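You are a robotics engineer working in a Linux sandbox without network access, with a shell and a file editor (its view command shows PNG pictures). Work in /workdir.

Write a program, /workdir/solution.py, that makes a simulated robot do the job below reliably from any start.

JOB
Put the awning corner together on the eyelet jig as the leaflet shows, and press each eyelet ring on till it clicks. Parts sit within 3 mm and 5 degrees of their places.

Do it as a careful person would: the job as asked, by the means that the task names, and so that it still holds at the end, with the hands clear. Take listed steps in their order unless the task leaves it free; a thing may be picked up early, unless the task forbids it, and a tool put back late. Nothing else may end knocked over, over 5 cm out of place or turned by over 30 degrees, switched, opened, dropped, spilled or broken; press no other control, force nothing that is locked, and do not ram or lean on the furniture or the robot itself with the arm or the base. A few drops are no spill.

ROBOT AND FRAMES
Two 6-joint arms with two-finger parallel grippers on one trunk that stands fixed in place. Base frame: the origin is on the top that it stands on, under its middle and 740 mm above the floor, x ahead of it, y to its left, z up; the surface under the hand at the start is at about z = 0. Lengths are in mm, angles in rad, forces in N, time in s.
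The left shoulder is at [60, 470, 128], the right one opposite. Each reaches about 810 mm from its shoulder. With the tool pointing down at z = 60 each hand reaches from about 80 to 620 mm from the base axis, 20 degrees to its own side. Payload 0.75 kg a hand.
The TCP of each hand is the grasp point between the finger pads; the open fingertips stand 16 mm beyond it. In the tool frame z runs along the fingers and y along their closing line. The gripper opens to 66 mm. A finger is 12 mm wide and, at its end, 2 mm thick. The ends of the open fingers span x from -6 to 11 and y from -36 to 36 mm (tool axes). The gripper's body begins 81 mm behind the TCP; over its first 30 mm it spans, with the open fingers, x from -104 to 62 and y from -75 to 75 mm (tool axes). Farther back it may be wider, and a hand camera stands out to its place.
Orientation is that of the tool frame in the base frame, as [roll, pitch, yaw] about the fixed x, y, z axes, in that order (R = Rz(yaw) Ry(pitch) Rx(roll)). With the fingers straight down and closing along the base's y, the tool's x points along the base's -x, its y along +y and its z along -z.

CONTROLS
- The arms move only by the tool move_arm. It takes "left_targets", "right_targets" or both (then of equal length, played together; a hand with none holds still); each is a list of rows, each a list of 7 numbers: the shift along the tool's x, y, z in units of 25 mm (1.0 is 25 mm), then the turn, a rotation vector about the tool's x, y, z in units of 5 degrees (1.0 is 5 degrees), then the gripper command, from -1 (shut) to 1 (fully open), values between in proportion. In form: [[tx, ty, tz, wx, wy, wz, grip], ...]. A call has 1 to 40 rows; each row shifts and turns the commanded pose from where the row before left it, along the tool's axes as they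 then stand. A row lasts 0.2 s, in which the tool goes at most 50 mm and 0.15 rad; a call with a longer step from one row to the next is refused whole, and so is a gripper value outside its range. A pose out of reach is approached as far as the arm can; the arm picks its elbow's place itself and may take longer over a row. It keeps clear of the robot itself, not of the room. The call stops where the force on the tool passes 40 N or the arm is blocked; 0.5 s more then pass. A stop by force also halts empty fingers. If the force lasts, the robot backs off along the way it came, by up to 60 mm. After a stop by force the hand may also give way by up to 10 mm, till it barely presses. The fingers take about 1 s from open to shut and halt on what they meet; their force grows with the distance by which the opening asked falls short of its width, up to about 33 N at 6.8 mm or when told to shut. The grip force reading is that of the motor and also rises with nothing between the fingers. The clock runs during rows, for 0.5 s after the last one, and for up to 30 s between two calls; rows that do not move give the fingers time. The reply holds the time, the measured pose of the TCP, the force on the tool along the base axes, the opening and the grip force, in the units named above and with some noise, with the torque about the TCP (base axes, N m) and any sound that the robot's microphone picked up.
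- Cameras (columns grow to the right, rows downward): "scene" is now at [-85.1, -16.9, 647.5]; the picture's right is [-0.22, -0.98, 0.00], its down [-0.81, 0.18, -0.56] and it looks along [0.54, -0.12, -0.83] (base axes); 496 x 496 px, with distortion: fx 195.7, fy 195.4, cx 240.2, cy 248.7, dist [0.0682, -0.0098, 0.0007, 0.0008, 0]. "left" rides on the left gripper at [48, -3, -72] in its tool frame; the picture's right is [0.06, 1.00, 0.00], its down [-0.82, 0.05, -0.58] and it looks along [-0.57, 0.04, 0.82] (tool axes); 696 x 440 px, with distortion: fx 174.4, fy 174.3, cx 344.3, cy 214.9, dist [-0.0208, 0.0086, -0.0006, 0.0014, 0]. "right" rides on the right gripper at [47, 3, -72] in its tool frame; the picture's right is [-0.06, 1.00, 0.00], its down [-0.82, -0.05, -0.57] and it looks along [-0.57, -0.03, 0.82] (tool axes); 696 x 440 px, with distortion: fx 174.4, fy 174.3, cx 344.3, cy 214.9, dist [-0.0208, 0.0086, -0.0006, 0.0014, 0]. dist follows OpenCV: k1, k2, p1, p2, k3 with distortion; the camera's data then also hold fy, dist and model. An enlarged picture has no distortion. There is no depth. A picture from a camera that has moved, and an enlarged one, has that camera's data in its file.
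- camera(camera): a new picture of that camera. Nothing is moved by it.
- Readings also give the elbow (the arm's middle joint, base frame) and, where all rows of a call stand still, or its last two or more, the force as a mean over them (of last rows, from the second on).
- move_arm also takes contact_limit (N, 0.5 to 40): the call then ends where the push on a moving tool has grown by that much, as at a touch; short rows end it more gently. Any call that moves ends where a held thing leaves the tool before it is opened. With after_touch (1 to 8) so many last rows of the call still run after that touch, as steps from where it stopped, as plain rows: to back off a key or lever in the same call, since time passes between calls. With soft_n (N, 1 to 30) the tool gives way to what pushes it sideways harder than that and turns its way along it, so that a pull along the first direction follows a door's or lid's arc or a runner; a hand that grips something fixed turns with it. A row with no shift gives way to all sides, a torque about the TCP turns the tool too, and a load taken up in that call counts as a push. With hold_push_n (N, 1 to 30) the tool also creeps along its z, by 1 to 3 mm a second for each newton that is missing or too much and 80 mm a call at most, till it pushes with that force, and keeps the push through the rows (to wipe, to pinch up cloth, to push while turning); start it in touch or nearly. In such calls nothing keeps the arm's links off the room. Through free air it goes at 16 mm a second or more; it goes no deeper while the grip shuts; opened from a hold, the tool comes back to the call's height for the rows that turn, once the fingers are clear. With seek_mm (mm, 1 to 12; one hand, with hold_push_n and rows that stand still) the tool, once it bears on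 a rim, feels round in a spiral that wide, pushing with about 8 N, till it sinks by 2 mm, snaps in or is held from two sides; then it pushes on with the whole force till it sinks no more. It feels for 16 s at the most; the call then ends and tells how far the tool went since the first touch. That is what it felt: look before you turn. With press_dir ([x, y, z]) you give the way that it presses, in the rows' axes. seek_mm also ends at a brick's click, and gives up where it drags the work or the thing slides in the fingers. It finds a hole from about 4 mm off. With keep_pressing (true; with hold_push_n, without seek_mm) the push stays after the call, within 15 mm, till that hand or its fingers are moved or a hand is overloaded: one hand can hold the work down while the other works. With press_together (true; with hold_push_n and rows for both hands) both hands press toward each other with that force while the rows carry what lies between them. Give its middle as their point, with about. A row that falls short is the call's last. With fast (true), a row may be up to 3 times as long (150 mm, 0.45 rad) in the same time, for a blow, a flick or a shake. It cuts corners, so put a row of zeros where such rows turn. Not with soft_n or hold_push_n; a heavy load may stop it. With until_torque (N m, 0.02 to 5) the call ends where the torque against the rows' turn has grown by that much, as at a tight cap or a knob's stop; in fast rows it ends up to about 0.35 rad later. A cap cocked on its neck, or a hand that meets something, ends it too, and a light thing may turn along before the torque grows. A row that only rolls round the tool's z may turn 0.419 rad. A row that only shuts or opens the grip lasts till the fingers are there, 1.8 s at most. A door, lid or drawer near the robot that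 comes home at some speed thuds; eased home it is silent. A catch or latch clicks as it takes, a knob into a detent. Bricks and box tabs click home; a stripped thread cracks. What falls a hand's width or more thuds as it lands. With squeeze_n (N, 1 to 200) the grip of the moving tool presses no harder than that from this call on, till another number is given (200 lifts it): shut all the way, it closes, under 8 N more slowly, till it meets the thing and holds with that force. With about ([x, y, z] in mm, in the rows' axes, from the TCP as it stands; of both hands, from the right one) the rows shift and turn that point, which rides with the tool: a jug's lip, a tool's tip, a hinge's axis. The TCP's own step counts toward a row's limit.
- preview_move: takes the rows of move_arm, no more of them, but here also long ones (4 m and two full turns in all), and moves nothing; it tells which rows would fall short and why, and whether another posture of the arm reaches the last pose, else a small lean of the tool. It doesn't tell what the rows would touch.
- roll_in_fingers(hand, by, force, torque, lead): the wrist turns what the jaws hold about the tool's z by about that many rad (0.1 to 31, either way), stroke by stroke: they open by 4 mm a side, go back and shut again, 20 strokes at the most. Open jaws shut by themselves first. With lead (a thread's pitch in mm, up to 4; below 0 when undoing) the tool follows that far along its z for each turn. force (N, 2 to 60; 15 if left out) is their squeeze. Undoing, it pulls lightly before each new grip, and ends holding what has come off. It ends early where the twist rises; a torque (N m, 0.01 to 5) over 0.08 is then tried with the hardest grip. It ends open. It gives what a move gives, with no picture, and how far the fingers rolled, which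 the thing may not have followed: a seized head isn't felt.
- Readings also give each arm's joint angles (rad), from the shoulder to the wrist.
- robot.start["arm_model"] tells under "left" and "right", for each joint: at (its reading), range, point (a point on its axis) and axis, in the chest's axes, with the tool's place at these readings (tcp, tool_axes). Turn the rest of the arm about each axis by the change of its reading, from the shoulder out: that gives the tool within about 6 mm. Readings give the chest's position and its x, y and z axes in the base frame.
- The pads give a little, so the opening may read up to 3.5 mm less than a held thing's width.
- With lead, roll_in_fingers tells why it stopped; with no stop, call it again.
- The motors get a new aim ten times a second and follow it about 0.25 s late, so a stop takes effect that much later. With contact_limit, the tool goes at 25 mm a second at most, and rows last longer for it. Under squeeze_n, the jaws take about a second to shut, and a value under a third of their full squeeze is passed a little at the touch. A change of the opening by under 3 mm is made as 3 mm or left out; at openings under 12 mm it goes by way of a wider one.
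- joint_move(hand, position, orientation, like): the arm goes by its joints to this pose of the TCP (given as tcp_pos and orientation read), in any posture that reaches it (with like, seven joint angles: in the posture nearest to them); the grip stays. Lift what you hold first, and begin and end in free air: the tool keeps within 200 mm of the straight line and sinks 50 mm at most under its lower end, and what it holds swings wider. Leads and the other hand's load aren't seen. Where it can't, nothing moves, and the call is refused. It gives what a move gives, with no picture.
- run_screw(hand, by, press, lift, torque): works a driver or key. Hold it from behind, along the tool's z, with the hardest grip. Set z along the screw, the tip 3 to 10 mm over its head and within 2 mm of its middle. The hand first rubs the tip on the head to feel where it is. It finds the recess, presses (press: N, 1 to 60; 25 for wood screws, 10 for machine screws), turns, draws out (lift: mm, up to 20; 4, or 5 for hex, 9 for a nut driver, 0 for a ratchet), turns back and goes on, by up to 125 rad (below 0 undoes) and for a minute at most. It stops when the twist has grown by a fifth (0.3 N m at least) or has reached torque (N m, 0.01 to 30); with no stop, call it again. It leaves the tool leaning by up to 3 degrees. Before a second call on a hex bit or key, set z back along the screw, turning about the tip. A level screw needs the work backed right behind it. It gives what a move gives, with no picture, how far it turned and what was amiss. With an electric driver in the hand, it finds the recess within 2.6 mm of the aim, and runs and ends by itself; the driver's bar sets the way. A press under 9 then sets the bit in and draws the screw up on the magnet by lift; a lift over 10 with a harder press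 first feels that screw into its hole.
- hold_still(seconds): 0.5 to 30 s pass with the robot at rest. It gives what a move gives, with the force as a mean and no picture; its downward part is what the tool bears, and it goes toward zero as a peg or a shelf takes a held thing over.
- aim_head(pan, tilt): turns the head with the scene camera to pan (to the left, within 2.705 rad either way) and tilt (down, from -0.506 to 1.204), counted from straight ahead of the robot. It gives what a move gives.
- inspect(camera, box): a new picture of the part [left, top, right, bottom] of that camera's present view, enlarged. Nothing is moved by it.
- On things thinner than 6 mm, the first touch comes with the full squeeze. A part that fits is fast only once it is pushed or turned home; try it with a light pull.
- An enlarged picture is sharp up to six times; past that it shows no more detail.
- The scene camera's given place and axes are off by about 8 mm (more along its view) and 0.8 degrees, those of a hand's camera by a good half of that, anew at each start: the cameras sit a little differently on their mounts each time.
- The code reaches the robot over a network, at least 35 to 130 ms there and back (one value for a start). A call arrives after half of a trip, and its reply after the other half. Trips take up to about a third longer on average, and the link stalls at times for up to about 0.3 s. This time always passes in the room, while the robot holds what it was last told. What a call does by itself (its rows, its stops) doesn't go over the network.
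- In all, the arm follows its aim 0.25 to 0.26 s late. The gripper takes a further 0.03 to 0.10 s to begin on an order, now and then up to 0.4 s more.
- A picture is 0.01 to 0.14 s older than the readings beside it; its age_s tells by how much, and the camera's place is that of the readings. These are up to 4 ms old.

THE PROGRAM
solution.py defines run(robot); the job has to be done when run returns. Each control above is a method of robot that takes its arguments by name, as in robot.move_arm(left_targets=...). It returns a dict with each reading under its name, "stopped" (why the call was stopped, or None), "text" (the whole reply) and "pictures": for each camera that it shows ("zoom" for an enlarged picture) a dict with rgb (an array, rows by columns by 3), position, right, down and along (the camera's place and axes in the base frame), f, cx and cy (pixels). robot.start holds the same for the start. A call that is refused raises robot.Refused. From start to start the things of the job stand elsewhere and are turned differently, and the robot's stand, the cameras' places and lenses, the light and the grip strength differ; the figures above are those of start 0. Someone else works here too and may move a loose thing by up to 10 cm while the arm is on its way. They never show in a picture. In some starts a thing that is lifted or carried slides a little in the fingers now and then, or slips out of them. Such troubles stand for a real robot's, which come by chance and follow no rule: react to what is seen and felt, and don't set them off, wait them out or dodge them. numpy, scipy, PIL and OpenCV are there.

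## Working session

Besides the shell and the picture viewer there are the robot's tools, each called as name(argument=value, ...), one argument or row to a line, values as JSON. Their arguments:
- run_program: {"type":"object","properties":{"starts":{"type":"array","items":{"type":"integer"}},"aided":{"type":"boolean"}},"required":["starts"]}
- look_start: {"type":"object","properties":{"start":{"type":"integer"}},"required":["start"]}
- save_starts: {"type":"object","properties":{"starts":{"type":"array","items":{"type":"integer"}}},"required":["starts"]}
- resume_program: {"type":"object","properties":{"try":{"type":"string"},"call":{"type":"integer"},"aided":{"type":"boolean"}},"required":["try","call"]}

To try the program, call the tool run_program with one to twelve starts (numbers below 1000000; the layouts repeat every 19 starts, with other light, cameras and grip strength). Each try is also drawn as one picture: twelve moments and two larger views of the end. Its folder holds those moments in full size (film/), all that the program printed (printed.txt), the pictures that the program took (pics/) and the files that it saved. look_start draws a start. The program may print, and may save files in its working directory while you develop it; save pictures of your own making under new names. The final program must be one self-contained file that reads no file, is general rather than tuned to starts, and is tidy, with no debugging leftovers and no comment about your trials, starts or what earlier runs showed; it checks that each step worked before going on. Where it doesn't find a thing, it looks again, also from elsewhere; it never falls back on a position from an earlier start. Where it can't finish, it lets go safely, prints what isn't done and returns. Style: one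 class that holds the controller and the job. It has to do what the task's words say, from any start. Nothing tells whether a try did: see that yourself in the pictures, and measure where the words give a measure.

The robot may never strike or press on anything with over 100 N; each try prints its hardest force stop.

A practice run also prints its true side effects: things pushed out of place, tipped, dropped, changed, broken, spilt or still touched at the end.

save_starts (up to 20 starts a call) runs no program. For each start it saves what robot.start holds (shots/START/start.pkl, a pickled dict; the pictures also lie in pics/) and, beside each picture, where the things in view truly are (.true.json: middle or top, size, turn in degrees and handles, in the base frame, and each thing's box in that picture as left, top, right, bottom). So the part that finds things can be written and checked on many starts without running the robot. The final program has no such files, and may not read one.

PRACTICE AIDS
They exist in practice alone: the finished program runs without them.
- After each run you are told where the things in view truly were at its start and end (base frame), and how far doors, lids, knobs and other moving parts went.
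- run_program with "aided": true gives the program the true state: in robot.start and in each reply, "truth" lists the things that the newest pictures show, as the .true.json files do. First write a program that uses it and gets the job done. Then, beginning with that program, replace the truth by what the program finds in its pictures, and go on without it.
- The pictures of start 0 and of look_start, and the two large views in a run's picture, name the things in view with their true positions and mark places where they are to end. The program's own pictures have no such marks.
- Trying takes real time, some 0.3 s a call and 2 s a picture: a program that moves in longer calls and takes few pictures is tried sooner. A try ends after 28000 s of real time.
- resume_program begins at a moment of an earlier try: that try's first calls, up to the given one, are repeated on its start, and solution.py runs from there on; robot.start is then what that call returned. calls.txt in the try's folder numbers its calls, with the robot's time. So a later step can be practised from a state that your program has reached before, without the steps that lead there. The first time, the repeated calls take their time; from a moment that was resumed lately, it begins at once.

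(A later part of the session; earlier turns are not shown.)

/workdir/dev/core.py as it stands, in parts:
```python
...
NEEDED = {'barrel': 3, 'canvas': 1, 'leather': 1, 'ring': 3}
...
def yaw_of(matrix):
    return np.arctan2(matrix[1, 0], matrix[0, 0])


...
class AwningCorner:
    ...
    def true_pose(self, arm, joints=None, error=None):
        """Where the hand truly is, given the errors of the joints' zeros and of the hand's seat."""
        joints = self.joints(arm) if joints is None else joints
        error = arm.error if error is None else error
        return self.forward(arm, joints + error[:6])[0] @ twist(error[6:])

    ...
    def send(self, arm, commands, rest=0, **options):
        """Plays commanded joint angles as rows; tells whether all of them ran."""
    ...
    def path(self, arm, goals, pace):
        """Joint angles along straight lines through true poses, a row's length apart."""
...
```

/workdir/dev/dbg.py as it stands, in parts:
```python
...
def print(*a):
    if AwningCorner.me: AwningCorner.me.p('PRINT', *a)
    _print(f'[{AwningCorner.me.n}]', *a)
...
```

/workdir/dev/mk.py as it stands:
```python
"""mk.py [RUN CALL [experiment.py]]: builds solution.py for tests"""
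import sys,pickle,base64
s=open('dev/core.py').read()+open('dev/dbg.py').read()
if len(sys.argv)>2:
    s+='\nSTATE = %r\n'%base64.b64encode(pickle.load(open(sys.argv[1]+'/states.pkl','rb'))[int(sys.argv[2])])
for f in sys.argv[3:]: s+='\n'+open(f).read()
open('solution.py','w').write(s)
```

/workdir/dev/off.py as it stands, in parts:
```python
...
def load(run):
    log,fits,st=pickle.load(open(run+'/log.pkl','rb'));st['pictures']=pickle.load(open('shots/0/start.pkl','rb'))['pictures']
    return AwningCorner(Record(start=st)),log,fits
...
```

run_program(
  starts=[52,57,58,59,60,61,62,63,64,65,66,67],
)

```text
start 52: the program ran to its end; ended at 346 s after 208 calls; force stops 0; side effects: none; picture: runs/022_start52/film.png
truly, at the start (base frame, mm): canvas corner patch middle [274.0, 315.0, 16.0], turned -109.0 degrees; leather wear strip middle [259.0, -354.0, 16.0], turned -54.0 degrees; eyelet barrel middle [138.0, 141.0, 9.0], turned -175.0 degrees; eyelet barrel middle [259.0, 129.0, 9.0], turned -164.0 degrees; eyelet barrel middle [3.0, 152.0, 9.0], turned 6.0 degrees; eyelet ring middle [366.0, -46.0, 4.0], turned -16.0 degrees; eyelet ring middle [337.0, 121.0, 4.0], turned 69.0 degrees; eyelet ring middle [311.0, -187.0, 4.0], turned 36.0 degrees; batten rest middle [275.0, 313.0, 7.0], turned -109.0 degrees; batten rest middle [261.0, -354.0, 7.0], turned -54.0 degrees
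truly, at the end (base frame, mm): canvas corner patch middle [218.0, 0.0, 34.0], turned -90.0 degrees; leather wear strip middle [217.0, -1.0, 37.0], turned -90.0 degrees; eyelet barrel middle [162.0, 54.0, 39.0], turned 175.0 degrees; eyelet barrel middle [272.0, 55.0, 39.0], turned -164.0 degrees; eyelet barrel middle [162.0, -55.0, 39.0], turned 112.0 degrees; eyelet ring middle [162.0, 54.0, 43.0], turned -114.0 degrees; eyelet ring middle [272.0, 55.0, 43.0], turned 106.0 degrees; eyelet ring middle [162.0, -55.0, 43.0], turned 52.0 degrees; batten rest middle [261.0, -355.0, 7.0], turned -54.0 degrees; batten rest middle [274.0, 313.0, 7.0], turned -109.0 degrees
[208] The awning corner is together.
[208] cpu 18

start 57: the program ran to its end; ended at 361 s after 219 calls; force stops 0; side effects: none; picture: runs/022_start57/film.png
truly, at the start (base frame, mm): canvas corner patch middle [412.0, 246.0, 16.0], turned -100.0 degrees; leather wear strip middle [358.0, -451.0, 16.0], turned -113.0 degrees; eyelet barrel middle [187.0, 42.0, 9.0], turned -84.0 degrees; eyelet barrel middle [442.0, -221.0, 9.0], turned -40.0 degrees; eyelet barrel middle [150.0, 110.0, 9.0], turned 86.0 degrees; eyelet ring middle [315.0, -280.0, 4.0], turned 66.0 degrees; eyelet ring middle [434.0, 103.0, 4.0], turned -65.0 degrees; eyelet ring middle [155.0, -297.0, 4.0], turned 30.0 degrees; batten rest middle [413.0, 244.0, 7.0], turned -100.0 degrees; leaflet middle [611.0, -100.0, 133.0], turned -90.0 degrees
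truly, at the end (base frame, mm): canvas corner patch middle [317.0, -100.0, 34.0], turned -89.0 degrees; leather wear strip middle [317.0, -100.0, 37.0], turned -89.0 degrees; eyelet barrel middle [372.0, -45.0, 38.0], turned -98.0 degrees; eyelet barrel middle [262.0, -156.0, 38.0], turned -151.0 degrees; eyelet barrel middle [262.0, -46.0, 38.0], turned 91.0 degrees; eyelet ring middle [372.0, -45.0, 43.0], turned 83.0 degrees; eyelet ring middle [262.0, -46.0, 43.0], turned -40.0 degrees; eyelet ring middle [262.0, -156.0, 43.0], turned 27.0 degrees; batten rest middle [358.0, -453.0, 7.0], turned -113.0 degrees; batten rest middle [413.0, 244.0, 7.0], turned -100.0 degrees
[219] The awning corner is together.
[219] cpu 19

start 58: the program ran to its end; ended at 332 s after 206 calls; force stops 0; side effects: none; picture: runs/022_start58/film.png
truly, at the start (base frame, mm): canvas corner patch middle [255.0, 259.0, 16.0], turned -92.0 degrees; leather wear strip middle [489.0, -355.0, 16.0], turned -99.0 degrees; eyelet barrel middle [460.0, -60.0, 9.0], turned 17.0 degrees; eyelet barrel middle [327.0, 96.0, 9.0], turned -59.0 degrees; eyelet barrel middle [436.0, 27.0, 9.0], turned -164.0 degrees; eyelet ring middle [114.0, -33.0, 4.0], turned 27.0 degrees; eyelet ring middle [326.0, -363.0, 4.0], turned -45.0 degrees; eyelet ring middle [388.0, -212.0, 4.0], turned -173.0 degrees; batten rest middle [491.0, -357.0, 7.0], turned -99.0 degrees; batten rest middle [256.0, 257.0, 7.0], turned -92.0 degrees; leaflet middle [607.0, 24.0, 133.0], turned -91.0 degrees
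truly, at the end (base frame, mm): canvas corner patch middle [317.0, -50.0, 34.0], turned -90.0 degrees; leather wear strip middle [316.0, -51.0, 37.0], turned -90.0 degrees; eyelet barrel middle [262.0, -105.0, 39.0], turned 75.0 degrees; eyelet barrel middle [262.0, 5.0, 39.0], turned -75.0 degrees; eyelet barrel middle [372.0, 5.0, 39.0], turned 141.0 degrees; eyelet ring middle [262.0, 5.0, 43.0], turned -26.0 degrees; eyelet ring middle [262.0, -105.0, 43.0], turned -6.0 degrees; eyelet ring middle [372.0, 5.0, 43.0], turned -154.0 degrees; batten rest middle [256.0, 257.0, 7.0], turned -92.0 degrees; batten rest middle [490.0, -358.0, 7.0], turned -99.0 degrees
[206] The awning corner is together.
[206] cpu 16

start 59: the program ran to its end; ended at 387 s after 234 calls; force stops 0; side effects: none; picture: runs/022_start59/film.png
truly, at the start (base frame, mm): canvas corner patch middle [283.0, 358.0, 16.0], turned -60.0 degrees; leather wear strip middle [308.0, -357.0, 16.0], turned -109.0 degrees; eyelet barrel middle [177.0, 143.0, 9.0], turned -128.0 degrees; eyelet barrel middle [356.0, 56.0, 9.0], turned -44.0 degrees; eyelet barrel middle [342.0, 148.0, 9.0], turned 34.0 degrees; eyelet ring middle [8.0, -112.0, 4.0], turned -72.0 degrees; eyelet ring middle [230.0, -198.0, 4.0], turned -114.0 degrees; eyelet ring middle [340.0, -168.0, 4.0], turned -42.0 degrees; leaflet middle [511.0, 0.0, 133.0], turned -90.0 degrees; batten rest middle [285.0, 358.0, 7.0], turned -60.0 degrees; batten rest middle [309.0, -358.0, 7.0], turned -109.0 degrees
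truly, at the end (base frame, mm): canvas corner patch middle [217.0, 0.0, 34.0], turned -90.0 degrees; leather wear strip middle [217.0, 0.0, 37.0], turned -90.0 degrees; eyelet barrel middle [162.0, 55.0, 39.0], turned -126.0 degrees; eyelet barrel middle [162.0, -56.0, 39.0], turned 53.0 degrees; eyelet barrel middle [272.0, 55.0, 39.0], turned 137.0 degrees; eyelet ring middle [272.0, 55.0, 43.0], turned -39.0 degrees; eyelet ring middle [162.0, -56.0, 43.0], turned -96.0 degrees; eyelet ring middle [162.0, 55.0, 43.0], turned -56.0 degrees; batten rest middle [285.0, 359.0, 7.0], turned -60.0 degrees; batten rest middle [309.0, -359.0, 7.0], turned -109.0 degrees
[234] The awning corner is together.
[234] cpu 17

start 60: the program ran to its end; ended at 333 s after 201 calls; force stops 0; side effects: none; picture: runs/022_start60/film.png
truly, at the start (base frame, mm): canvas corner patch middle [372.0, 265.0, 16.0], turned -90.0 degrees; leather wear strip middle [412.0, -350.0, 16.0], turned -82.0 degrees; eyelet barrel middle [207.0, 223.0, 9.0], turned 93.0 degrees; eyelet barrel middle [177.0, 2.0, 9.0], turned -39.0 degrees; eyelet barrel middle [222.0, 95.0, 9.0], turned 86.0 degrees; eyelet ring middle [160.0, -165.0, 4.0], turned -50.0 degrees; eyelet ring middle [150.0, -258.0, 4.0], turned 118.0 degrees; eyelet ring middle [273.0, -239.0, 4.0], turned -57.0 degrees; batten rest middle [373.0, 263.0, 7.0], turned -90.0 degrees; leaflet middle [577.0, -22.0, 133.0], turned -92.0 degrees; batten rest middle [413.0, -351.0, 7.0], turned -82.0 degrees
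truly, at the end (base frame, mm): canvas corner patch middle [316.0, -50.0, 34.0], turned -90.0 degrees; leather wear strip middle [316.0, -50.0, 37.0], turned -90.0 degrees; eyelet barrel middle [372.0, 5.0, 39.0], turned 91.0 degrees; eyelet barrel middle [261.0, -105.0, 39.0], turned -52.0 degrees; eyelet barrel middle [261.0, 5.0, 39.0], turned 83.0 degrees; eyelet ring middle [261.0, 5.0, 43.0], turned -55.0 degrees; eyelet ring middle [261.0, -105.0, 43.0], turned 111.0 degrees; eyelet ring middle [372.0, 5.0, 43.0], turned -48.0 degrees; batten rest middle [413.0, -351.0, 7.0], turned -82.0 degrees; batten rest middle [373.0, 263.0, 7.0], turned -90.0 degrees
[201] The awning corner is together.
[201] cpu 22

start 61: the program ran to its end; ended at 357 s after 230 calls; force stops 0; side effects: none; picture: runs/022_start61/film.png
truly, at the start (base frame, mm): canvas corner patch middle [430.0, 387.0, 16.0], turned -83.0 degrees; leather wear strip middle [270.0, -298.0, 16.0], turned -120.0 degrees; eyelet barrel middle [304.0, 210.0, 9.0], turned -61.0 degrees; eyelet barrel middle [170.0, 168.0, 9.0], turned 23.0 degrees; eyelet barrel middle [273.0, 407.0, 9.0], turned -19.0 degrees; eyelet ring middle [432.0, -106.0, 4.0], turned -132.0 degrees; eyelet ring middle [148.0, -7.0, 4.0], turned -173.0 degrees; eyelet ring middle [179.0, -125.0, 4.0], turned 57.0 degrees; batten rest middle [432.0, 385.0, 7.0], turned -83.0 degrees; batten rest middle [270.0, -300.0, 7.0], turned -120.0 degrees
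truly, at the end (base frame, mm): canvas corner patch middle [317.0, 49.0, 34.0], turned -90.0 degrees; leather wear strip middle [317.0, 49.0, 37.0], turned -90.0 degrees; eyelet barrel middle [372.0, 104.0, 38.0], turned -65.0 degrees; eyelet barrel middle [262.0, -5.0, 38.0], turned 25.0 degrees; eyelet barrel middle [262.0, 105.0, 38.0], turned -62.0 degrees; eyelet ring middle [262.0, 105.0, 43.0], turned -65.0 degrees; eyelet ring middle [372.0, 104.0, 43.0], turned -128.0 degrees; eyelet ring middle [262.0, -5.0, 43.0], turned 51.0 degrees; batten rest middle [432.0, 385.0, 7.0], turned -82.0 degrees; batten rest middle [270.0, -300.0, 7.0], turned -120.0 degrees
[196] press from above
[230] The awning corner is together.
[230] cpu 16

start 62: the program ran to its end; ended at 327 s after 206 calls; force stops 0; side effects: none; picture: runs/022_start62/film.png
truly, at the start (base frame, mm): canvas corner patch middle [312.0, 208.0, 16.0], turned -78.0 degrees; leather wear strip middle [334.0, -445.0, 16.0], turned -79.0 degrees; eyelet barrel middle [154.0, 56.0, 9.0], turned 40.0 degrees; eyelet barrel middle [133.0, -83.0, 9.0], turned -105.0 degrees; eyelet barrel middle [406.0, -14.0, 9.0], turned -104.0 degrees; eyelet ring middle [266.0, -269.0, 4.0], turned -170.0 degrees; eyelet ring middle [103.0, -266.0, 4.0], turned -156.0 degrees; eyelet ring middle [353.0, -264.0, 4.0], turned 140.0 degrees; batten rest middle [314.0, 207.0, 7.0], turned -78.0 degrees; leaflet middle [568.0, -120.0, 133.0], turned -89.0 degrees; batten rest middle [336.0, -447.0, 7.0], turned -79.0 degrees
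truly, at the end (base frame, mm): canvas corner patch middle [268.0, -101.0, 34.0], turned -90.0 degrees; leather wear strip middle [268.0, -100.0, 37.0], turned -90.0 degrees; eyelet barrel middle [212.0, -45.0, 39.0], turned 22.0 degrees; eyelet barrel middle [212.0, -155.0, 39.0], turned -131.0 degrees; eyelet barrel middle [322.0, -45.0, 39.0], turned -49.0 degrees; eyelet ring middle [212.0, -155.0, 43.0], turned -151.0 degrees; eyelet ring middle [212.0, -45.0, 43.0], turned -164.0 degrees; eyelet ring middle [322.0, -45.0, 43.0], turned 151.0 degrees; batten rest middle [335.0, -446.0, 7.0], turned -79.0 degrees; batten rest middle [314.0, 207.0, 7.0], turned -78.0 degrees
[206] The awning corner is together.
[206] cpu 18

start 63: the program ran to its end; ended at 393 s after 242 calls; force stops 0; side effects: none; picture: runs/022_start63/film.png
truly, at the start (base frame, mm): canvas corner patch middle [364.0, 257.0, 16.0], turned -75.0 degrees; leather wear strip middle [421.0, -434.0, 16.0], turned -107.0 degrees; eyelet barrel middle [404.0, 12.0, 9.0], turned -20.0 degrees; eyelet barrel middle [314.0, 46.0, 9.0], turned 85.0 degrees; eyelet barrel middle [80.0, 188.0, 9.0], turned 3.0 degrees; eyelet ring middle [201.0, -386.0, 4.0], turned 21.0 degrees; eyelet ring middle [415.0, -169.0, 4.0], turned 162.0 degrees; eyelet ring middle [303.0, -264.0, 4.0], turned 151.0 degrees; batten rest middle [366.0, 256.0, 7.0], turned -75.0 degrees; leaflet middle [561.0, -100.0, 133.0], turned -90.0 degrees; batten rest middle [422.0, -436.0, 7.0], turned -107.0 degrees
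truly, at the end (base frame, mm): canvas corner patch middle [266.0, -100.0, 34.0], turned -90.0 degrees; leather wear strip middle [266.0, -100.0, 37.0], turned -90.0 degrees; eyelet barrel middle [321.0, -45.0, 39.0], turned -81.0 degrees; eyelet barrel middle [212.0, -155.0, 39.0], turned 79.0 degrees; eyelet barrel middle [212.0, -45.0, 39.0], turned -1.0 degrees; eyelet ring middle [212.0, -155.0, 43.0], turned 86.0 degrees; eyelet ring middle [321.0, -45.0, 43.0], turned -139.0 degrees; eyelet ring middle [212.0, -45.0, 43.0], turned 176.0 degrees; batten rest middle [421.0, -437.0, 7.0], turned -107.0 degrees; batten rest middle [366.0, 257.0, 7.0], turned -75.0 degrees
[160] Setback: the right arm was stopped.
[242] The awning corner is together.
[242] cpu 19

start 64: the program ran to its end; ended at 340 s after 219 calls; force stops 0; side effects: none; picture: runs/022_start64/film.png
truly, at the start (base frame, mm): canvas corner patch middle [313.0, 301.0, 16.0], turned -69.0 degrees; leather wear strip middle [384.0, -345.0, 16.0], turned -89.0 degrees; eyelet barrel middle [445.0, -96.0, 9.0], turned 149.0 degrees; eyelet barrel middle [358.0, 107.0, 9.0], turned -82.0 degrees; eyelet barrel middle [89.0, -24.0, 9.0], turned -84.0 degrees; eyelet ring middle [455.0, -172.0, 4.0], turned 170.0 degrees; eyelet ring middle [335.0, -202.0, 4.0], turned -99.0 degrees; eyelet ring middle [169.0, -295.0, 4.0], turned 170.0 degrees; batten rest middle [386.0, -347.0, 7.0], turned -89.0 degrees; leaflet middle [609.0, -116.0, 133.0], turned -92.0 degrees; batten rest middle [315.0, 300.0, 7.0], turned -69.0 degrees
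truly, at the end (base frame, mm): canvas corner patch middle [318.0, -51.0, 34.0], turned -90.0 degrees; leather wear strip middle [318.0, -51.0, 37.0], turned -90.0 degrees; eyelet barrel middle [372.0, 5.0, 39.0], turned -147.0 degrees; eyelet barrel middle [263.0, 5.0, 39.0], turned -102.0 degrees; eyelet barrel middle [262.0, -106.0, 39.0], turned -8.0 degrees; eyelet ring middle [372.0, 5.0, 43.0], turned -137.0 degrees; eyelet ring middle [263.0, 5.0, 43.0], turned -76.0 degrees; eyelet ring middle [262.0, -106.0, 43.0], turned 171.0 degrees; batten rest middle [315.0, 300.0, 7.0], turned -69.0 degrees; batten rest middle [385.0, -347.0, 7.0], turned -89.0 degrees
[219] The awning corner is together.
[219] cpu 16

start 65: the program ran to its end; ended at 354 s after 214 calls; force stops 0; side effects: none; picture: runs/022_start65/film.png
truly, at the start (base frame, mm): canvas corner patch middle [233.0, 238.0, 16.0], turned -108.0 degrees; leather wear strip middle [365.0, -442.0, 16.0], turned -126.0 degrees; eyelet barrel middle [136.0, -24.0, 9.0], turned 159.0 degrees; eyelet barrel middle [242.0, 91.0, 9.0], turned 8.0 degrees; eyelet barrel middle [400.0, 90.0, 9.0], turned -133.0 degrees; eyelet ring middle [408.0, -126.0, 4.0], turned 66.0 degrees; eyelet ring middle [420.0, -24.0, 4.0], turned 102.0 degrees; eyelet ring middle [105.0, -287.0, 4.0], turned 157.0 degrees; leaflet middle [561.0, -100.0, 133.0], turned -90.0 degrees; batten rest middle [234.0, 236.0, 7.0], turned -108.0 degrees; batten rest middle [366.0, -444.0, 7.0], turned -126.0 degrees
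truly, at the end (base frame, mm): canvas corner patch middle [266.0, -100.0, 34.0], turned -91.0 degrees; leather wear strip middle [266.0, -100.0, 37.0], turned -91.0 degrees; eyelet barrel middle [212.0, -155.0, 39.0], turned -156.0 degrees; eyelet barrel middle [212.0, -45.0, 39.0], turned 0.0 degrees; eyelet barrel middle [321.0, -45.0, 39.0], turned 159.0 degrees; eyelet ring middle [212.0, -45.0, 43.0], turned -37.0 degrees; eyelet ring middle [321.0, -45.0, 43.0], turned 161.0 degrees; eyelet ring middle [212.0, -155.0, 43.0], turned 142.0 degrees; batten rest middle [365.0, -444.0, 7.0], turned -126.0 degrees; batten rest middle [234.0, 236.0, 7.0], turned -108.0 degrees
[30] Setback: the barrel is not where it was.
[214] The awning corner is together.
[214] cpu 17

start 66: the program ran to its end; ended at 378 s after 232 calls; force stops 0; side effects: none; picture: runs/022_start66/film.png
truly, at the start (base frame, mm): canvas corner patch middle [348.0, 243.0, 16.0], turned -96.0 degrees; leather wear strip middle [349.0, -351.0, 16.0], turned -88.0 degrees; eyelet barrel middle [94.0, 38.0, 9.0], turned -132.0 degrees; eyelet barrel middle [341.0, 90.0, 9.0], turned 165.0 degrees; eyelet barrel middle [413.0, 54.0, 9.0], turned 115.0 degrees; eyelet ring middle [412.0, -207.0, 4.0], turned -113.0 degrees; eyelet ring middle [284.0, -216.0, 4.0], turned -48.0 degrees; eyelet ring middle [408.0, -22.0, 4.0], turned -90.0 degrees; batten rest middle [349.0, 242.0, 7.0], turned -96.0 degrees; batten rest middle [351.0, -352.0, 7.0], turned -88.0 degrees; leaflet middle [561.0, -50.0, 133.0], turned -90.0 degrees
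truly, at the end (base frame, mm): canvas corner patch middle [266.0, -50.0, 34.0], turned -90.0 degrees; leather wear strip middle [266.0, -50.0, 37.0], turned -90.0 degrees; eyelet barrel middle [212.0, 5.0, 39.0], turned 135.0 degrees; eyelet barrel middle [321.0, 5.0, 39.0], turned 152.0 degrees; eyelet barrel middle [212.0, -105.0, 39.0], turned 35.0 degrees; eyelet ring middle [212.0, 5.0, 43.0], turned -41.0 degrees; eyelet ring middle [212.0, -105.0, 43.0], turned -39.0 degrees; eyelet ring middle [321.0, 5.0, 43.0], turned -35.0 degrees; batten rest middle [350.0, -353.0, 7.0], turned -88.0 degrees; batten rest middle [349.0, 242.0, 7.0], turned -96.0 degrees
[125] Setback: the right arm was stopped.
[232] The awning corner is together.
[232] cpu 19

start 67: the program ran to its end; ended at 343 s after 218 calls; force stops 0; side effects: none; picture: runs/022_start67/film.png
truly, at the start (base frame, mm): canvas corner patch middle [247.0, 264.0, 16.0], turned -86.0 degrees; leather wear strip middle [405.0, -399.0, 16.0], turned -56.0 degrees; eyelet barrel middle [151.0, 34.0, 9.0], turned 73.0 degrees; eyelet barrel middle [453.0, 75.0, 9.0], turned -8.0 degrees; eyelet barrel middle [237.0, -199.0, 9.0], turned 155.0 degrees; eyelet ring middle [104.0, -98.0, 4.0], turned 85.0 degrees; eyelet ring middle [218.0, -323.0, 4.0], turned -13.0 degrees; eyelet ring middle [434.0, -193.0, 4.0], turned -50.0 degrees; leaflet middle [605.0, -19.0, 133.0], turned -90.0 degrees; batten rest middle [407.0, -399.0, 7.0], turned -56.0 degrees; batten rest middle [249.0, 263.0, 7.0], turned -86.0 degrees
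truly, at the end (base frame, mm): canvas corner patch middle [317.0, -50.0, 34.0], turned -90.0 degrees; leather wear strip middle [318.0, -50.0, 37.0], turned -90.0 degrees; eyelet barrel middle [262.0, 6.0, 39.0], turned 84.0 degrees; eyelet barrel middle [372.0, 5.0, 39.0], turned -77.0 degrees; eyelet barrel middle [262.0, -105.0, 39.0], turned 167.0 degrees; eyelet ring middle [262.0, 6.0, 43.0], turned 91.0 degrees; eyelet ring middle [262.0, -105.0, 43.0], turned 3.0 degrees; eyelet ring middle [372.0, 5.0, 43.0], turned -79.0 degrees; batten rest middle [407.0, -400.0, 7.0], turned -56.0 degrees; batten rest middle [248.0, 263.0, 7.0], turned -87.0 degrees
[30] Setback: the barrel is not where it was.
[218] The awning corner is together.
[218] cpu 17
```

```bash
cd /workdir; python3 dev/st.py 022; grep -h "TEXT" runs/022_*/trace.txt | grep -v "heard: snap" | cut -c1-250; grep -B8 -A6 "from above" runs/022_start61/trace.txt | cut -c1-200;  grep -B28 "from above" runs/022_start61/trace.txt | head -20| cut -c1-200
```

```text
022_start52  Bl0(-1) Bl0{58 3mm 2d}(0) Bl0(-2) Cl0(-1){107 3mm 2d} Lr0(1) Rr0(-1)! Rl0(-1)! Rr0(-1)!
022_start57  Br0{38 2mm 4d}(-0) Bl0(-3) Br0{87 3mm 4d}(-1) Cl0(-5){116 3mm 2d} Lr0(1) Rr0(-0)! Rr0(-1)! Rl0(-1)!
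022_start58  Bl0(-1) Bl2(1) Br2(2) Cl0(-0) Lr0(2) Rr0(-1)! Rr1(-0)! Rl0(-1)!
022_start59  Bl0(-1) Bl0(-1) Bl0(-3) Cl0(-0) Lr0(1) Rr0(-0)! Rr0(2)! Rr2(0)!
022_start60  Bl0(-2) Br0(-0) Bl1(-4) Cl0(-3) Lr1(3) Rr0(-0)! Rr0(-0)! Rr1(-1)!
022_start61  Bl0(-1) Bl0(-2) Bl0(-1) Cl0(-1){110 3mm 2d} Lr0(1) Rr0(-1)! Rl0(-1)ABOVE! Rr2(-1)!
022_start62  Br0 Br0 Br0(-1) Br0(-1) Br2(1) Cl0(-1) Lr0(2) Rr0(-0)! Rr0(-0)! Rr0(0)!
022_start63  Bl0(-3) Br0(0) Bl2(1) Cl0 Cl0(-3) Lr2(4) Rr0[T][SB160] Rr0(-1)! Rr0(-1)! Rr2(-1)!
022_start64  Bl0(-1) Br2(-1) Br0(-0) Cl0(-2) Lr0(1) Rr0(-1)! Rr0(-1)! Rr2(-1)!
022_start65  Bl0[SB30] Bl0(-2) Br0(-1) Bl2(1) Cl0(-4) Lr0(2) Rr0(0)! Rr0(-1)! Rr2(1)!
022_start66  Bl0(-2) Bl2(1) Bl0(-2) Cl0(-1) Lr0[T][SB125] Lr0(2) Rr0(-1)! Rr2(0)! Rr2(0)!
022_start67  Br0[SB30] Bl0(-1) Br0(0) Bl2(-0) Cl0(-1) Lr0(2) Rr0(1)! Rr0(-1)! Rr1(-1)!
calibrate_camera 24 median 0.97 min n 61 low [(0.86, 61, '022_start63', '5'), (0.92, 66, '022_start52', '1'), (0.92, 66, '022_start59', '5')]
sight_held:barrel 36 median 0.89 min n 34 low [(0.69, 41, '022_start52', '21'), (0.76, 44, '022_start52', '16'), (0.78, 36, '022_start64', '16')]
sight_held:canvas 24 median 0.72 min n 72 low [(0.6, 72, '022_start63', '30'), (0.61, 72, '022_start61', '28'), (0.62, 90, '022_start66', '28')]
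sight_held:leather 24 median 0.87 min n 59 low [(0.76, 97, '022_start52', '33'), (0.77, 94, '022_start62', '36'), (0.77, 96, '022_start62', '35')]
sight_held:ring 36 median 0.92 min n 59 low [(0.78, 60, '022_start66', '53'), (0.8, 60, '022_start66', '47'), (0.8, 61, '022_start64', '50')]
sight_jig 98 median 0.94 min n 146 low [(0.75, 184, '022_start67', '32'), (0.76, 177, '022_start62', '32'), (0.76, 190, '022_start65', '32')]
sight_part:barrel 114 median 1.0 min n 0 low [(0.0, 0, '022_start65', '10'), (0.0, 0, '022_start67', '10'), (0.73, 73, '022_start66', '23')]
sight_part:canvas 37 median 0.78 min n 98 low [(0.65, 98, '022_start58', '29'), (0.65, 106, '022_start67', '31'), (0.66, 107, '022_start66', '29')]
sight_part:leather 38 median 0.85 min n 74 low [(0.7, 111, '022_start62', '34'), (0.75, 92, '022_start63', '37'), (0.77, 121, '022_start52', '32')]
sight_part:ring 146 median 0.93 min n 27 low [(0.27, 27, '022_start63', '50'), (0.41, 41, '022_start57', '46'), (0.43, 43, '022_start52', '52')]
sight_post 72 median 0.92 min n 25 low [(0.61, 37, '022_start60', '22'), (0.66, 33, '022_start58', '17'), (0.66, 48, '022_start57', '17')]
[160 t265.8]    TEXT move_arm ['stopped in row 9 (right hand): the held thing left the tool; the commanded pose is now the measured one'] send
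[125 t203.6]    TEXT move_arm ['stopped in row 5 (right hand): the held thing left the tool; the commanded pose is now the measured one'] send
[187 t287.8]   above seat 1.3
[188 t289.4]      press left at [364.85  99.2   39.63] tilt [-0.61  0.85] F [0.1, -2.3, 17.3] gap 42.3 29.7
[189 t290.9]      press left at [364.75  99.49  38.03] tilt [-0.61  0.85] F [-0.3, -1.4, 23.3] gap 41.7 28.8
[190 t292.5]      press left at [364.76  99.38  37.92] tilt [-0.58  0.81] F [2.3, -1.9, 27.7] gap 41.7 27.8
[191 t294.0]      press left at [364.78  99.35  37.8 ] tilt [-0.5   0.72] F [2.4, -2.1, 33.8] gap 41.7 28.4
[192 t295.6]      press left at [364.35  99.77  38.62] tilt [-0.62  0.77] F [0.1, -0.7, -0.5] gap 41.7 28.3
[196 t299.0]  fit46 sight_part:ring share 0.48 n 48 at [364.31  99.75  39.04] tilt [ 0.31 -4.31] yaw 41.46 d [-0.07 -0.61  0.82]
[196 t299.0]  fit47 sight_part:ring share 0.90 n 54 at [364.29  99.83  38.45] tilt [-2.6   1.18] yaw 41.57 d [-0.09 -0.53  0.23]
[196 t299.0] PRINT press from above
[199 t302.8]   settle 0 from [-0.18  0.04 -0.11] to [-0.18  0.04 -0.11] [ 0.01 -0.01 -0.01] bias [ 3. -1. -9. -1.  9.  3.]
[201 t305.9]    TEXT move_arm ['heard: snap'] send
[201 t305.9]      press left at [364.71  99.96  47.08] tilt [0.18 0.09] F [1.6, -1.4, 20.4] gap 31.8 0.0
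[202 t307.5]      press left at [364.7   99.94  46.97] tilt [0.17 0.01] F [1.4, -1.7, 24.2] gap 31.8 0.0
[203 t309.1]      press left at [364.51 100.36  47.58] tilt [0.18 0.09] F [0.3, -0.2, -0.1] gap 31.8 0.1
[204 t310.6] CHECKPOINT 204
[158 t242.7]   above seat 1.8
[159 t244.2]    TEXT move_arm ['heard: snap'] send
[159 t244.2]      press right at [255.37  -9.18  39.37] tilt [-0.37 -0.89] F [0.6, 0.9, 16.9] gap 41.7 29.4
[160 t245.8]      press right at [255.27  -9.14  39.25] tilt [-0.32 -0.79] F [-0.3, 0.5, 22.3] gap 41.7 29.6
[161 t247.3]      press right at [255.09 -10.11  40.49] tilt [-0.42 -1.  ] F [-2.3, -2.7, -0.9] gap 41.7 29.8
[165 t250.8]  fit40 sight_part:ring share 0.46 n 46 at [254.42  -8.77  38.85] tilt [-0.78  5.05] yaw -4.77 d [-0.32  0.36  0.45]
[165 t250.8]  fit41 sight_part:ring share 0.92 n 55 at [254.53  -8.52  37.26] tilt [-2.24 -2.19] yaw -4.86 d [-0.21  0.6  -1.14]
[165 t250.8] CHECKPOINT 165
[165 t250.8] APPROACH ring left [141.93 -10.04   0.  ] yaw -92 lean [0. 0.] posture [ -1.4   -0.2  498.31] crowd 0.1
[168 t258.6]  fit42 sight_part:ring share 0.98 n 98 at [138.82 -10.46  -1.15] tilt [-0.14 -0.04] yaw -0.0 d [-3.11 -0.42 -1.15]
[170 t260.1]  fit43 sight_part:ring share 0.96 n 96 at [138.67 -10.45  -0.74] tilt [-0.12  0.33] yaw 0.0 d [-0.15  0.01  0.41]
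[171 t261.4]   settle 0 from [-0.12 -0.25 -0.49] to [-0.12 -0.25 -0.49] [0.12 0.15 0.11] bias [ 1. -3. -4.  0.  5.  3.]
[175 t266.9]   took left at [138.24  -9.46  21.48] tilt [-0.01 -0.  ] F [0.1, 0.7, -2.4] gap 42.3 30.1 tips in part [0.02 0.67 1.36]
[177 t270.5]  fit44 sight_held:ring share 0.93 n 79 at [386.62  78.72  66.24] tilt [-0.91  0.96] yaw 41.71 d [-0.98  1.15  0.26]
[177 t270.5]   held [-0.02 -0.85  1.07] change [0.04 1.5  0.27] [-1.11  0.03 -0.  ]
[177 t270.5]  fit45 sight_post share 1.00 n 62 at [364.38 100.37  40.93] tilt [-0. -0.] yaw 0.29 d [-0.01 -0.4  -0.27]
[184 t279.5]   settle 6 from [-0.36 -0.88  1.62] to [ 0.12 -0.11  0.82] [ 0.05 -0.05  0.02] bias [ 3. -2. -7. -1.  7.  3.]
[185 t284.7] LOWER ring short -0.61 side [-0.31  0.22] left at [364.62  99.94  40.89] tilt [-1.01  0.97] F [-0.6, 0.5, 3.5] gap 42.3 30.1
[186 t286.2]      press left at [364.5   99.6   40.15] tilt [-0.77  0.87] F [1.0, -1.5, 15.3] gap 42.3 29.7
[187 t287.8]      press left at [364.5   99.51  40.65] tilt [-0.77  0.87] F [0.3, 0.3, -0.4] gap 42.3 29.6
```

```bash
cd /workdir; for s in 63 66; do grep -B2 -A9 "left the tool" runs/022_start$s/trace.txt | cut -c1-220 | grep -v "press \|CHECK\|learn"; done; python3 - <<'EOF'
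import pickle,numpy as np
np.set_printoptions(precision=1,suppress=True,linewidth=200)
for r,n,a in (('020_start39',198,'left'),('020_start55',102,'left'),('022_start63',160,'right'),('022_start66',125,'right')):
    L=pickle.load(open(f'runs/{r}/log.pkl','rb'))[0]
    for x in L[n-4:n]:
        print(r,x[0],x[1],len(x[2].get(a+'_targets',[])),x[3]['time_s'],x[3][a+'_tcp_pos'],x[3][a+'_finger_gap'])
EOF
```

```text
[155 t257.7]   settle 0 from [-0.18  0.5   0.05] to [-0.18  0.5   0.05] [ 0.17 -0.07 -0.04] bias [ 2.  1. -2. -2. -1.  2.]
[159 t263.5]   took right at [ 198.12 -387.59   21.21] tilt [ 0.02 -0.08] F [0.1, 0.3, -2.5] gap 42.2 33.0 tips in part [0.41 0.24 1.45]
[160 t265.8]    TEXT move_arm ['stopped in row 9 (right hand): the held thing left the tool; the commanded pose is now the measured one'] send
[160 t265.8] PRINT Setback: the right arm was stopped.
[168 t274.5] SURVEY [212.09 -47.25] [454, -320, 104] [('ring', [299.0, -264.0, 0.0]), ('ring', [408.0, -171.0, 0.0]), ('ring', [212.0, -294.0, 0.0])]
[168 t274.5] APPROACH ring right [ 212.38 -294.35    0.  ] yaw 49 lean [0. 0.] posture [  0.86  -0.01 251.97] crowd 0.0
[170 t278.3]  fit40 sight_part:ring share 1.00 n 100 at [ 212.25 -296.76   -1.06] tilt [ 0.11 -0.16] yaw 0.0 d [-0.13 -2.41 -1.06]
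[172 t279.9]  fit41 sight_part:ring share 0.98 n 98 at [ 211.9  -297.27   -0.62] tilt [-0.21 -0.28] yaw -0.0 d [-0.35 -0.5   0.44]
[173 t281.1]   settle 0 from [0.49 0.85 0.55] to [0.49 0.85 0.55] [ 0.09 -0.21  0.12] bias [ 1.  2. -0. -2. -3.  2.]
[177 t286.9]   took right at [ 212.16 -298.13   19.32] tilt [ 0.14 -0.15] F [0.2, -0.8, -2.7] gap 42.6 32.6 tips in part [-0.6  -0.68  0.77]
[179 t290.0]  fit42 sight_held:ring share 0.93 n 78 at [ 205.29 -123.68   68.33] tilt [ 0.26 -1.17] yaw 51.16 d [ 0.21 -0.69  0.09]
[120 t196.2]  fit32 sight_part:leather share 0.86 n 136 at [ 287.86 -297.77   13.87] tilt [-0.04 -0.32] yaw 1.21 d [-0.07 -0.28  1.05]
[121 t197.8]   settle 0 from [ 0.3  -0.41 -0.58] to [ 0.3  -0.41 -0.58] [-0.17 -0.09  0.08] bias [ 2.  0. -2. -2.  0.  2.]
[125 t203.6]    TEXT move_arm ['stopped in row 5 (right hand): the held thing left the tool; the commanded pose is now the measured one'] send
[125 t203.6] PRINT Setback: the right arm was stopped.
[133 t212.1] SURVEY [208.72   4.32] [458, -266, 170] [('leather', [287.0, -292.0, 14.0]), ('ring', [406.0, -206.0, 0.0]), ('ring', [277.0, -216.0, 0.0]), ('ring', [402.0, -20.0, 0.0])]
[135 t217.4]  fit33 sight_jig share 0.80 n 198 at [208.54   4.55   0.28] tilt [ 0.07 -0.06] yaw -0.53 d [-0.17  0.23  0.28]
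[135 t217.4] APPROACH leather right [ 286.68 -291.84   14.  ] yaw 0 lean [0. 0.] posture [  0.58  -0.58 338.29] crowd 0.0
[137 t220.9]  fit34 sight_part:leather share 0.96 n 154 at [ 287.62 -297.41   14.08] tilt [ 0.11 -0.65] yaw 1.0 d [ 0.94 -5.56  0.08]
[139 t223.4]  fit35 sight_part:leather share 0.83 n 132 at [ 287.73 -297.27   14.01] tilt [ 0.04 -0.32] yaw 0.96 d [ 0.11  0.13 -0.07]
[140 t225.1]   settle 0 from [-0.22 -0.71 -0.6 ] to [-0.22 -0.71 -0.6 ] [-0.04 -0.08 -0.05] bias [-1.  0. -0. -1. -1.  0.]
020_start39 195 move_arm 1 314.2 [122.3, -24.1, 11.8] 42.4
020_start39 196 move_arm 2 315.2 [122.3, -24.1, 11.8] 42.4
020_start39 197 move_arm 5 316.8 [122.0, -24.0, 33.0] 42.4
020_start39 198 move_arm 14 318.7 [153.0, -22.8, 76.7] 0.0
020_start55 99 move_arm 1 157.7 [391.9, 297.7, 23.6] 55.4
020_start55 100 move_arm 2 158.7 [391.9, 297.6, 23.6] 55.4
020_start55 101 move_arm 5 160.2 [391.2, 298.3, 43.3] 55.4
020_start55 102 move_arm 22 162.4 [314.3, 250.6, 74.5] 32.1
022_start63 157 move_arm 1 260.8 [202.2, -380.7, 17.1] 42.2
022_start63 158 move_arm 2 261.8 [202.2, -380.7, 17.1] 42.2
022_start63 159 move_arm 5 263.5 [202.7, -379.7, 37.4] 42.2
022_start63 160 move_arm 15 265.8 [212.9, -238.2, 83.8] 0.0
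022_start66 122 move_arm 5 199.4 [336.6, -295.4, 24.2] 65.9
022_start66 123 move_arm 1 200.9 [336.4, -294.9, 23.8] 51.4
022_start66 124 move_arm 2 201.9 [336.3, -294.9, 23.8] 51.4
022_start66 125 move_arm 5 203.6 [336.1, -295.3, 43.7] 35.7
```

```bash
cd /workdir; cat > dev/drop.py <<'EOF'

_D = AwningCorner
class AwningCorner(_D):
    cut = None; rng = None
    def carry(self, arm, place):
        if self.rng is None:
            self.rng = np.random.default_rng(int(abs(self.robot.start['left_tcp_pos'][0]) * 10))
            self.todo = {k: int(self.rng.integers(NEEDED[k])) for k in DROP_KINDS}
        kind = arm.held.kind
        if sys._getframe(1).f_code.co_name != 'set_down' and self.todo.get(kind) == len(self.placed[kind]):
            del self.todo[kind]; self.cut = self.rng.uniform(*DROP_SHARE)
        try: return _D.carry(self, arm, place)
        finally: self.cut = None
    def follow(self, arm, path, rest=0):
        if self.cut and len(path) > 3:
            n, self.cut = max(1, int(len(path) * self.cut)), None
            _D.follow(self, arm, path[:n])
            at = inv(self.jig) @ self.true_pose(arm) @ arm.held.pose
            arm.grip = 1.; self.send(arm, [], rest=1)
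            arm.held.pose = arm.held.pose; arm.grip = 1.
            raise RuntimeError(f'DROP {arm.held.kind} at jig {at[:3,3].round()} yaw {np.degrees(yaw_of(at)):.0f}')
        return _D.follow(self, arm, path, rest)
EOF
cat > /tmp/x.py <<'EOF'
DROP_KINDS = ['barrel', 'canvas', 'leather', 'ring']; DROP_SHARE = (.45, 1.02)
EOF
python3 - <<'EOF'
s=open('/workdir/dev/mk.py').read()
open('/workdir/dev/mk.py','w').write('''"""mk.py [RUN CALL] [extra.py ...]: builds solution.py for tests"""
import sys,pickle,base64
s=open('dev/core.py').read()+open('dev/dbg.py').read();a=sys.argv[1:]
if a and not a[0].endswith('.py'):
    s+='\\nSTATE = %r\\n'%base64.b64encode(pickle.load(open(a[0]+'/states.pkl','rb'))[int(a[1])]);a=a[2:]
for f in a: s+='\\n'+open(f).read()
open('solution.py','w').write(s)
''')
EOF
python3 dev/mk.py dev/drop.py /tmp/x.py; grep -n "AwningCorner.me\|AwningCorner(" solution.py
```

```text
1362:    AwningCorner(robot).run()
1370:    if AwningCorner.me: AwningCorner.me.p('PRINT', *a)
1371:    _print(f'[{AwningCorner.me.n}]', *a)
1372:class AwningCorner(_B):
1471:        j = AwningCorner(robot)
1472:    AwningCorner.me = j
1486:class AwningCorner(_D):
```

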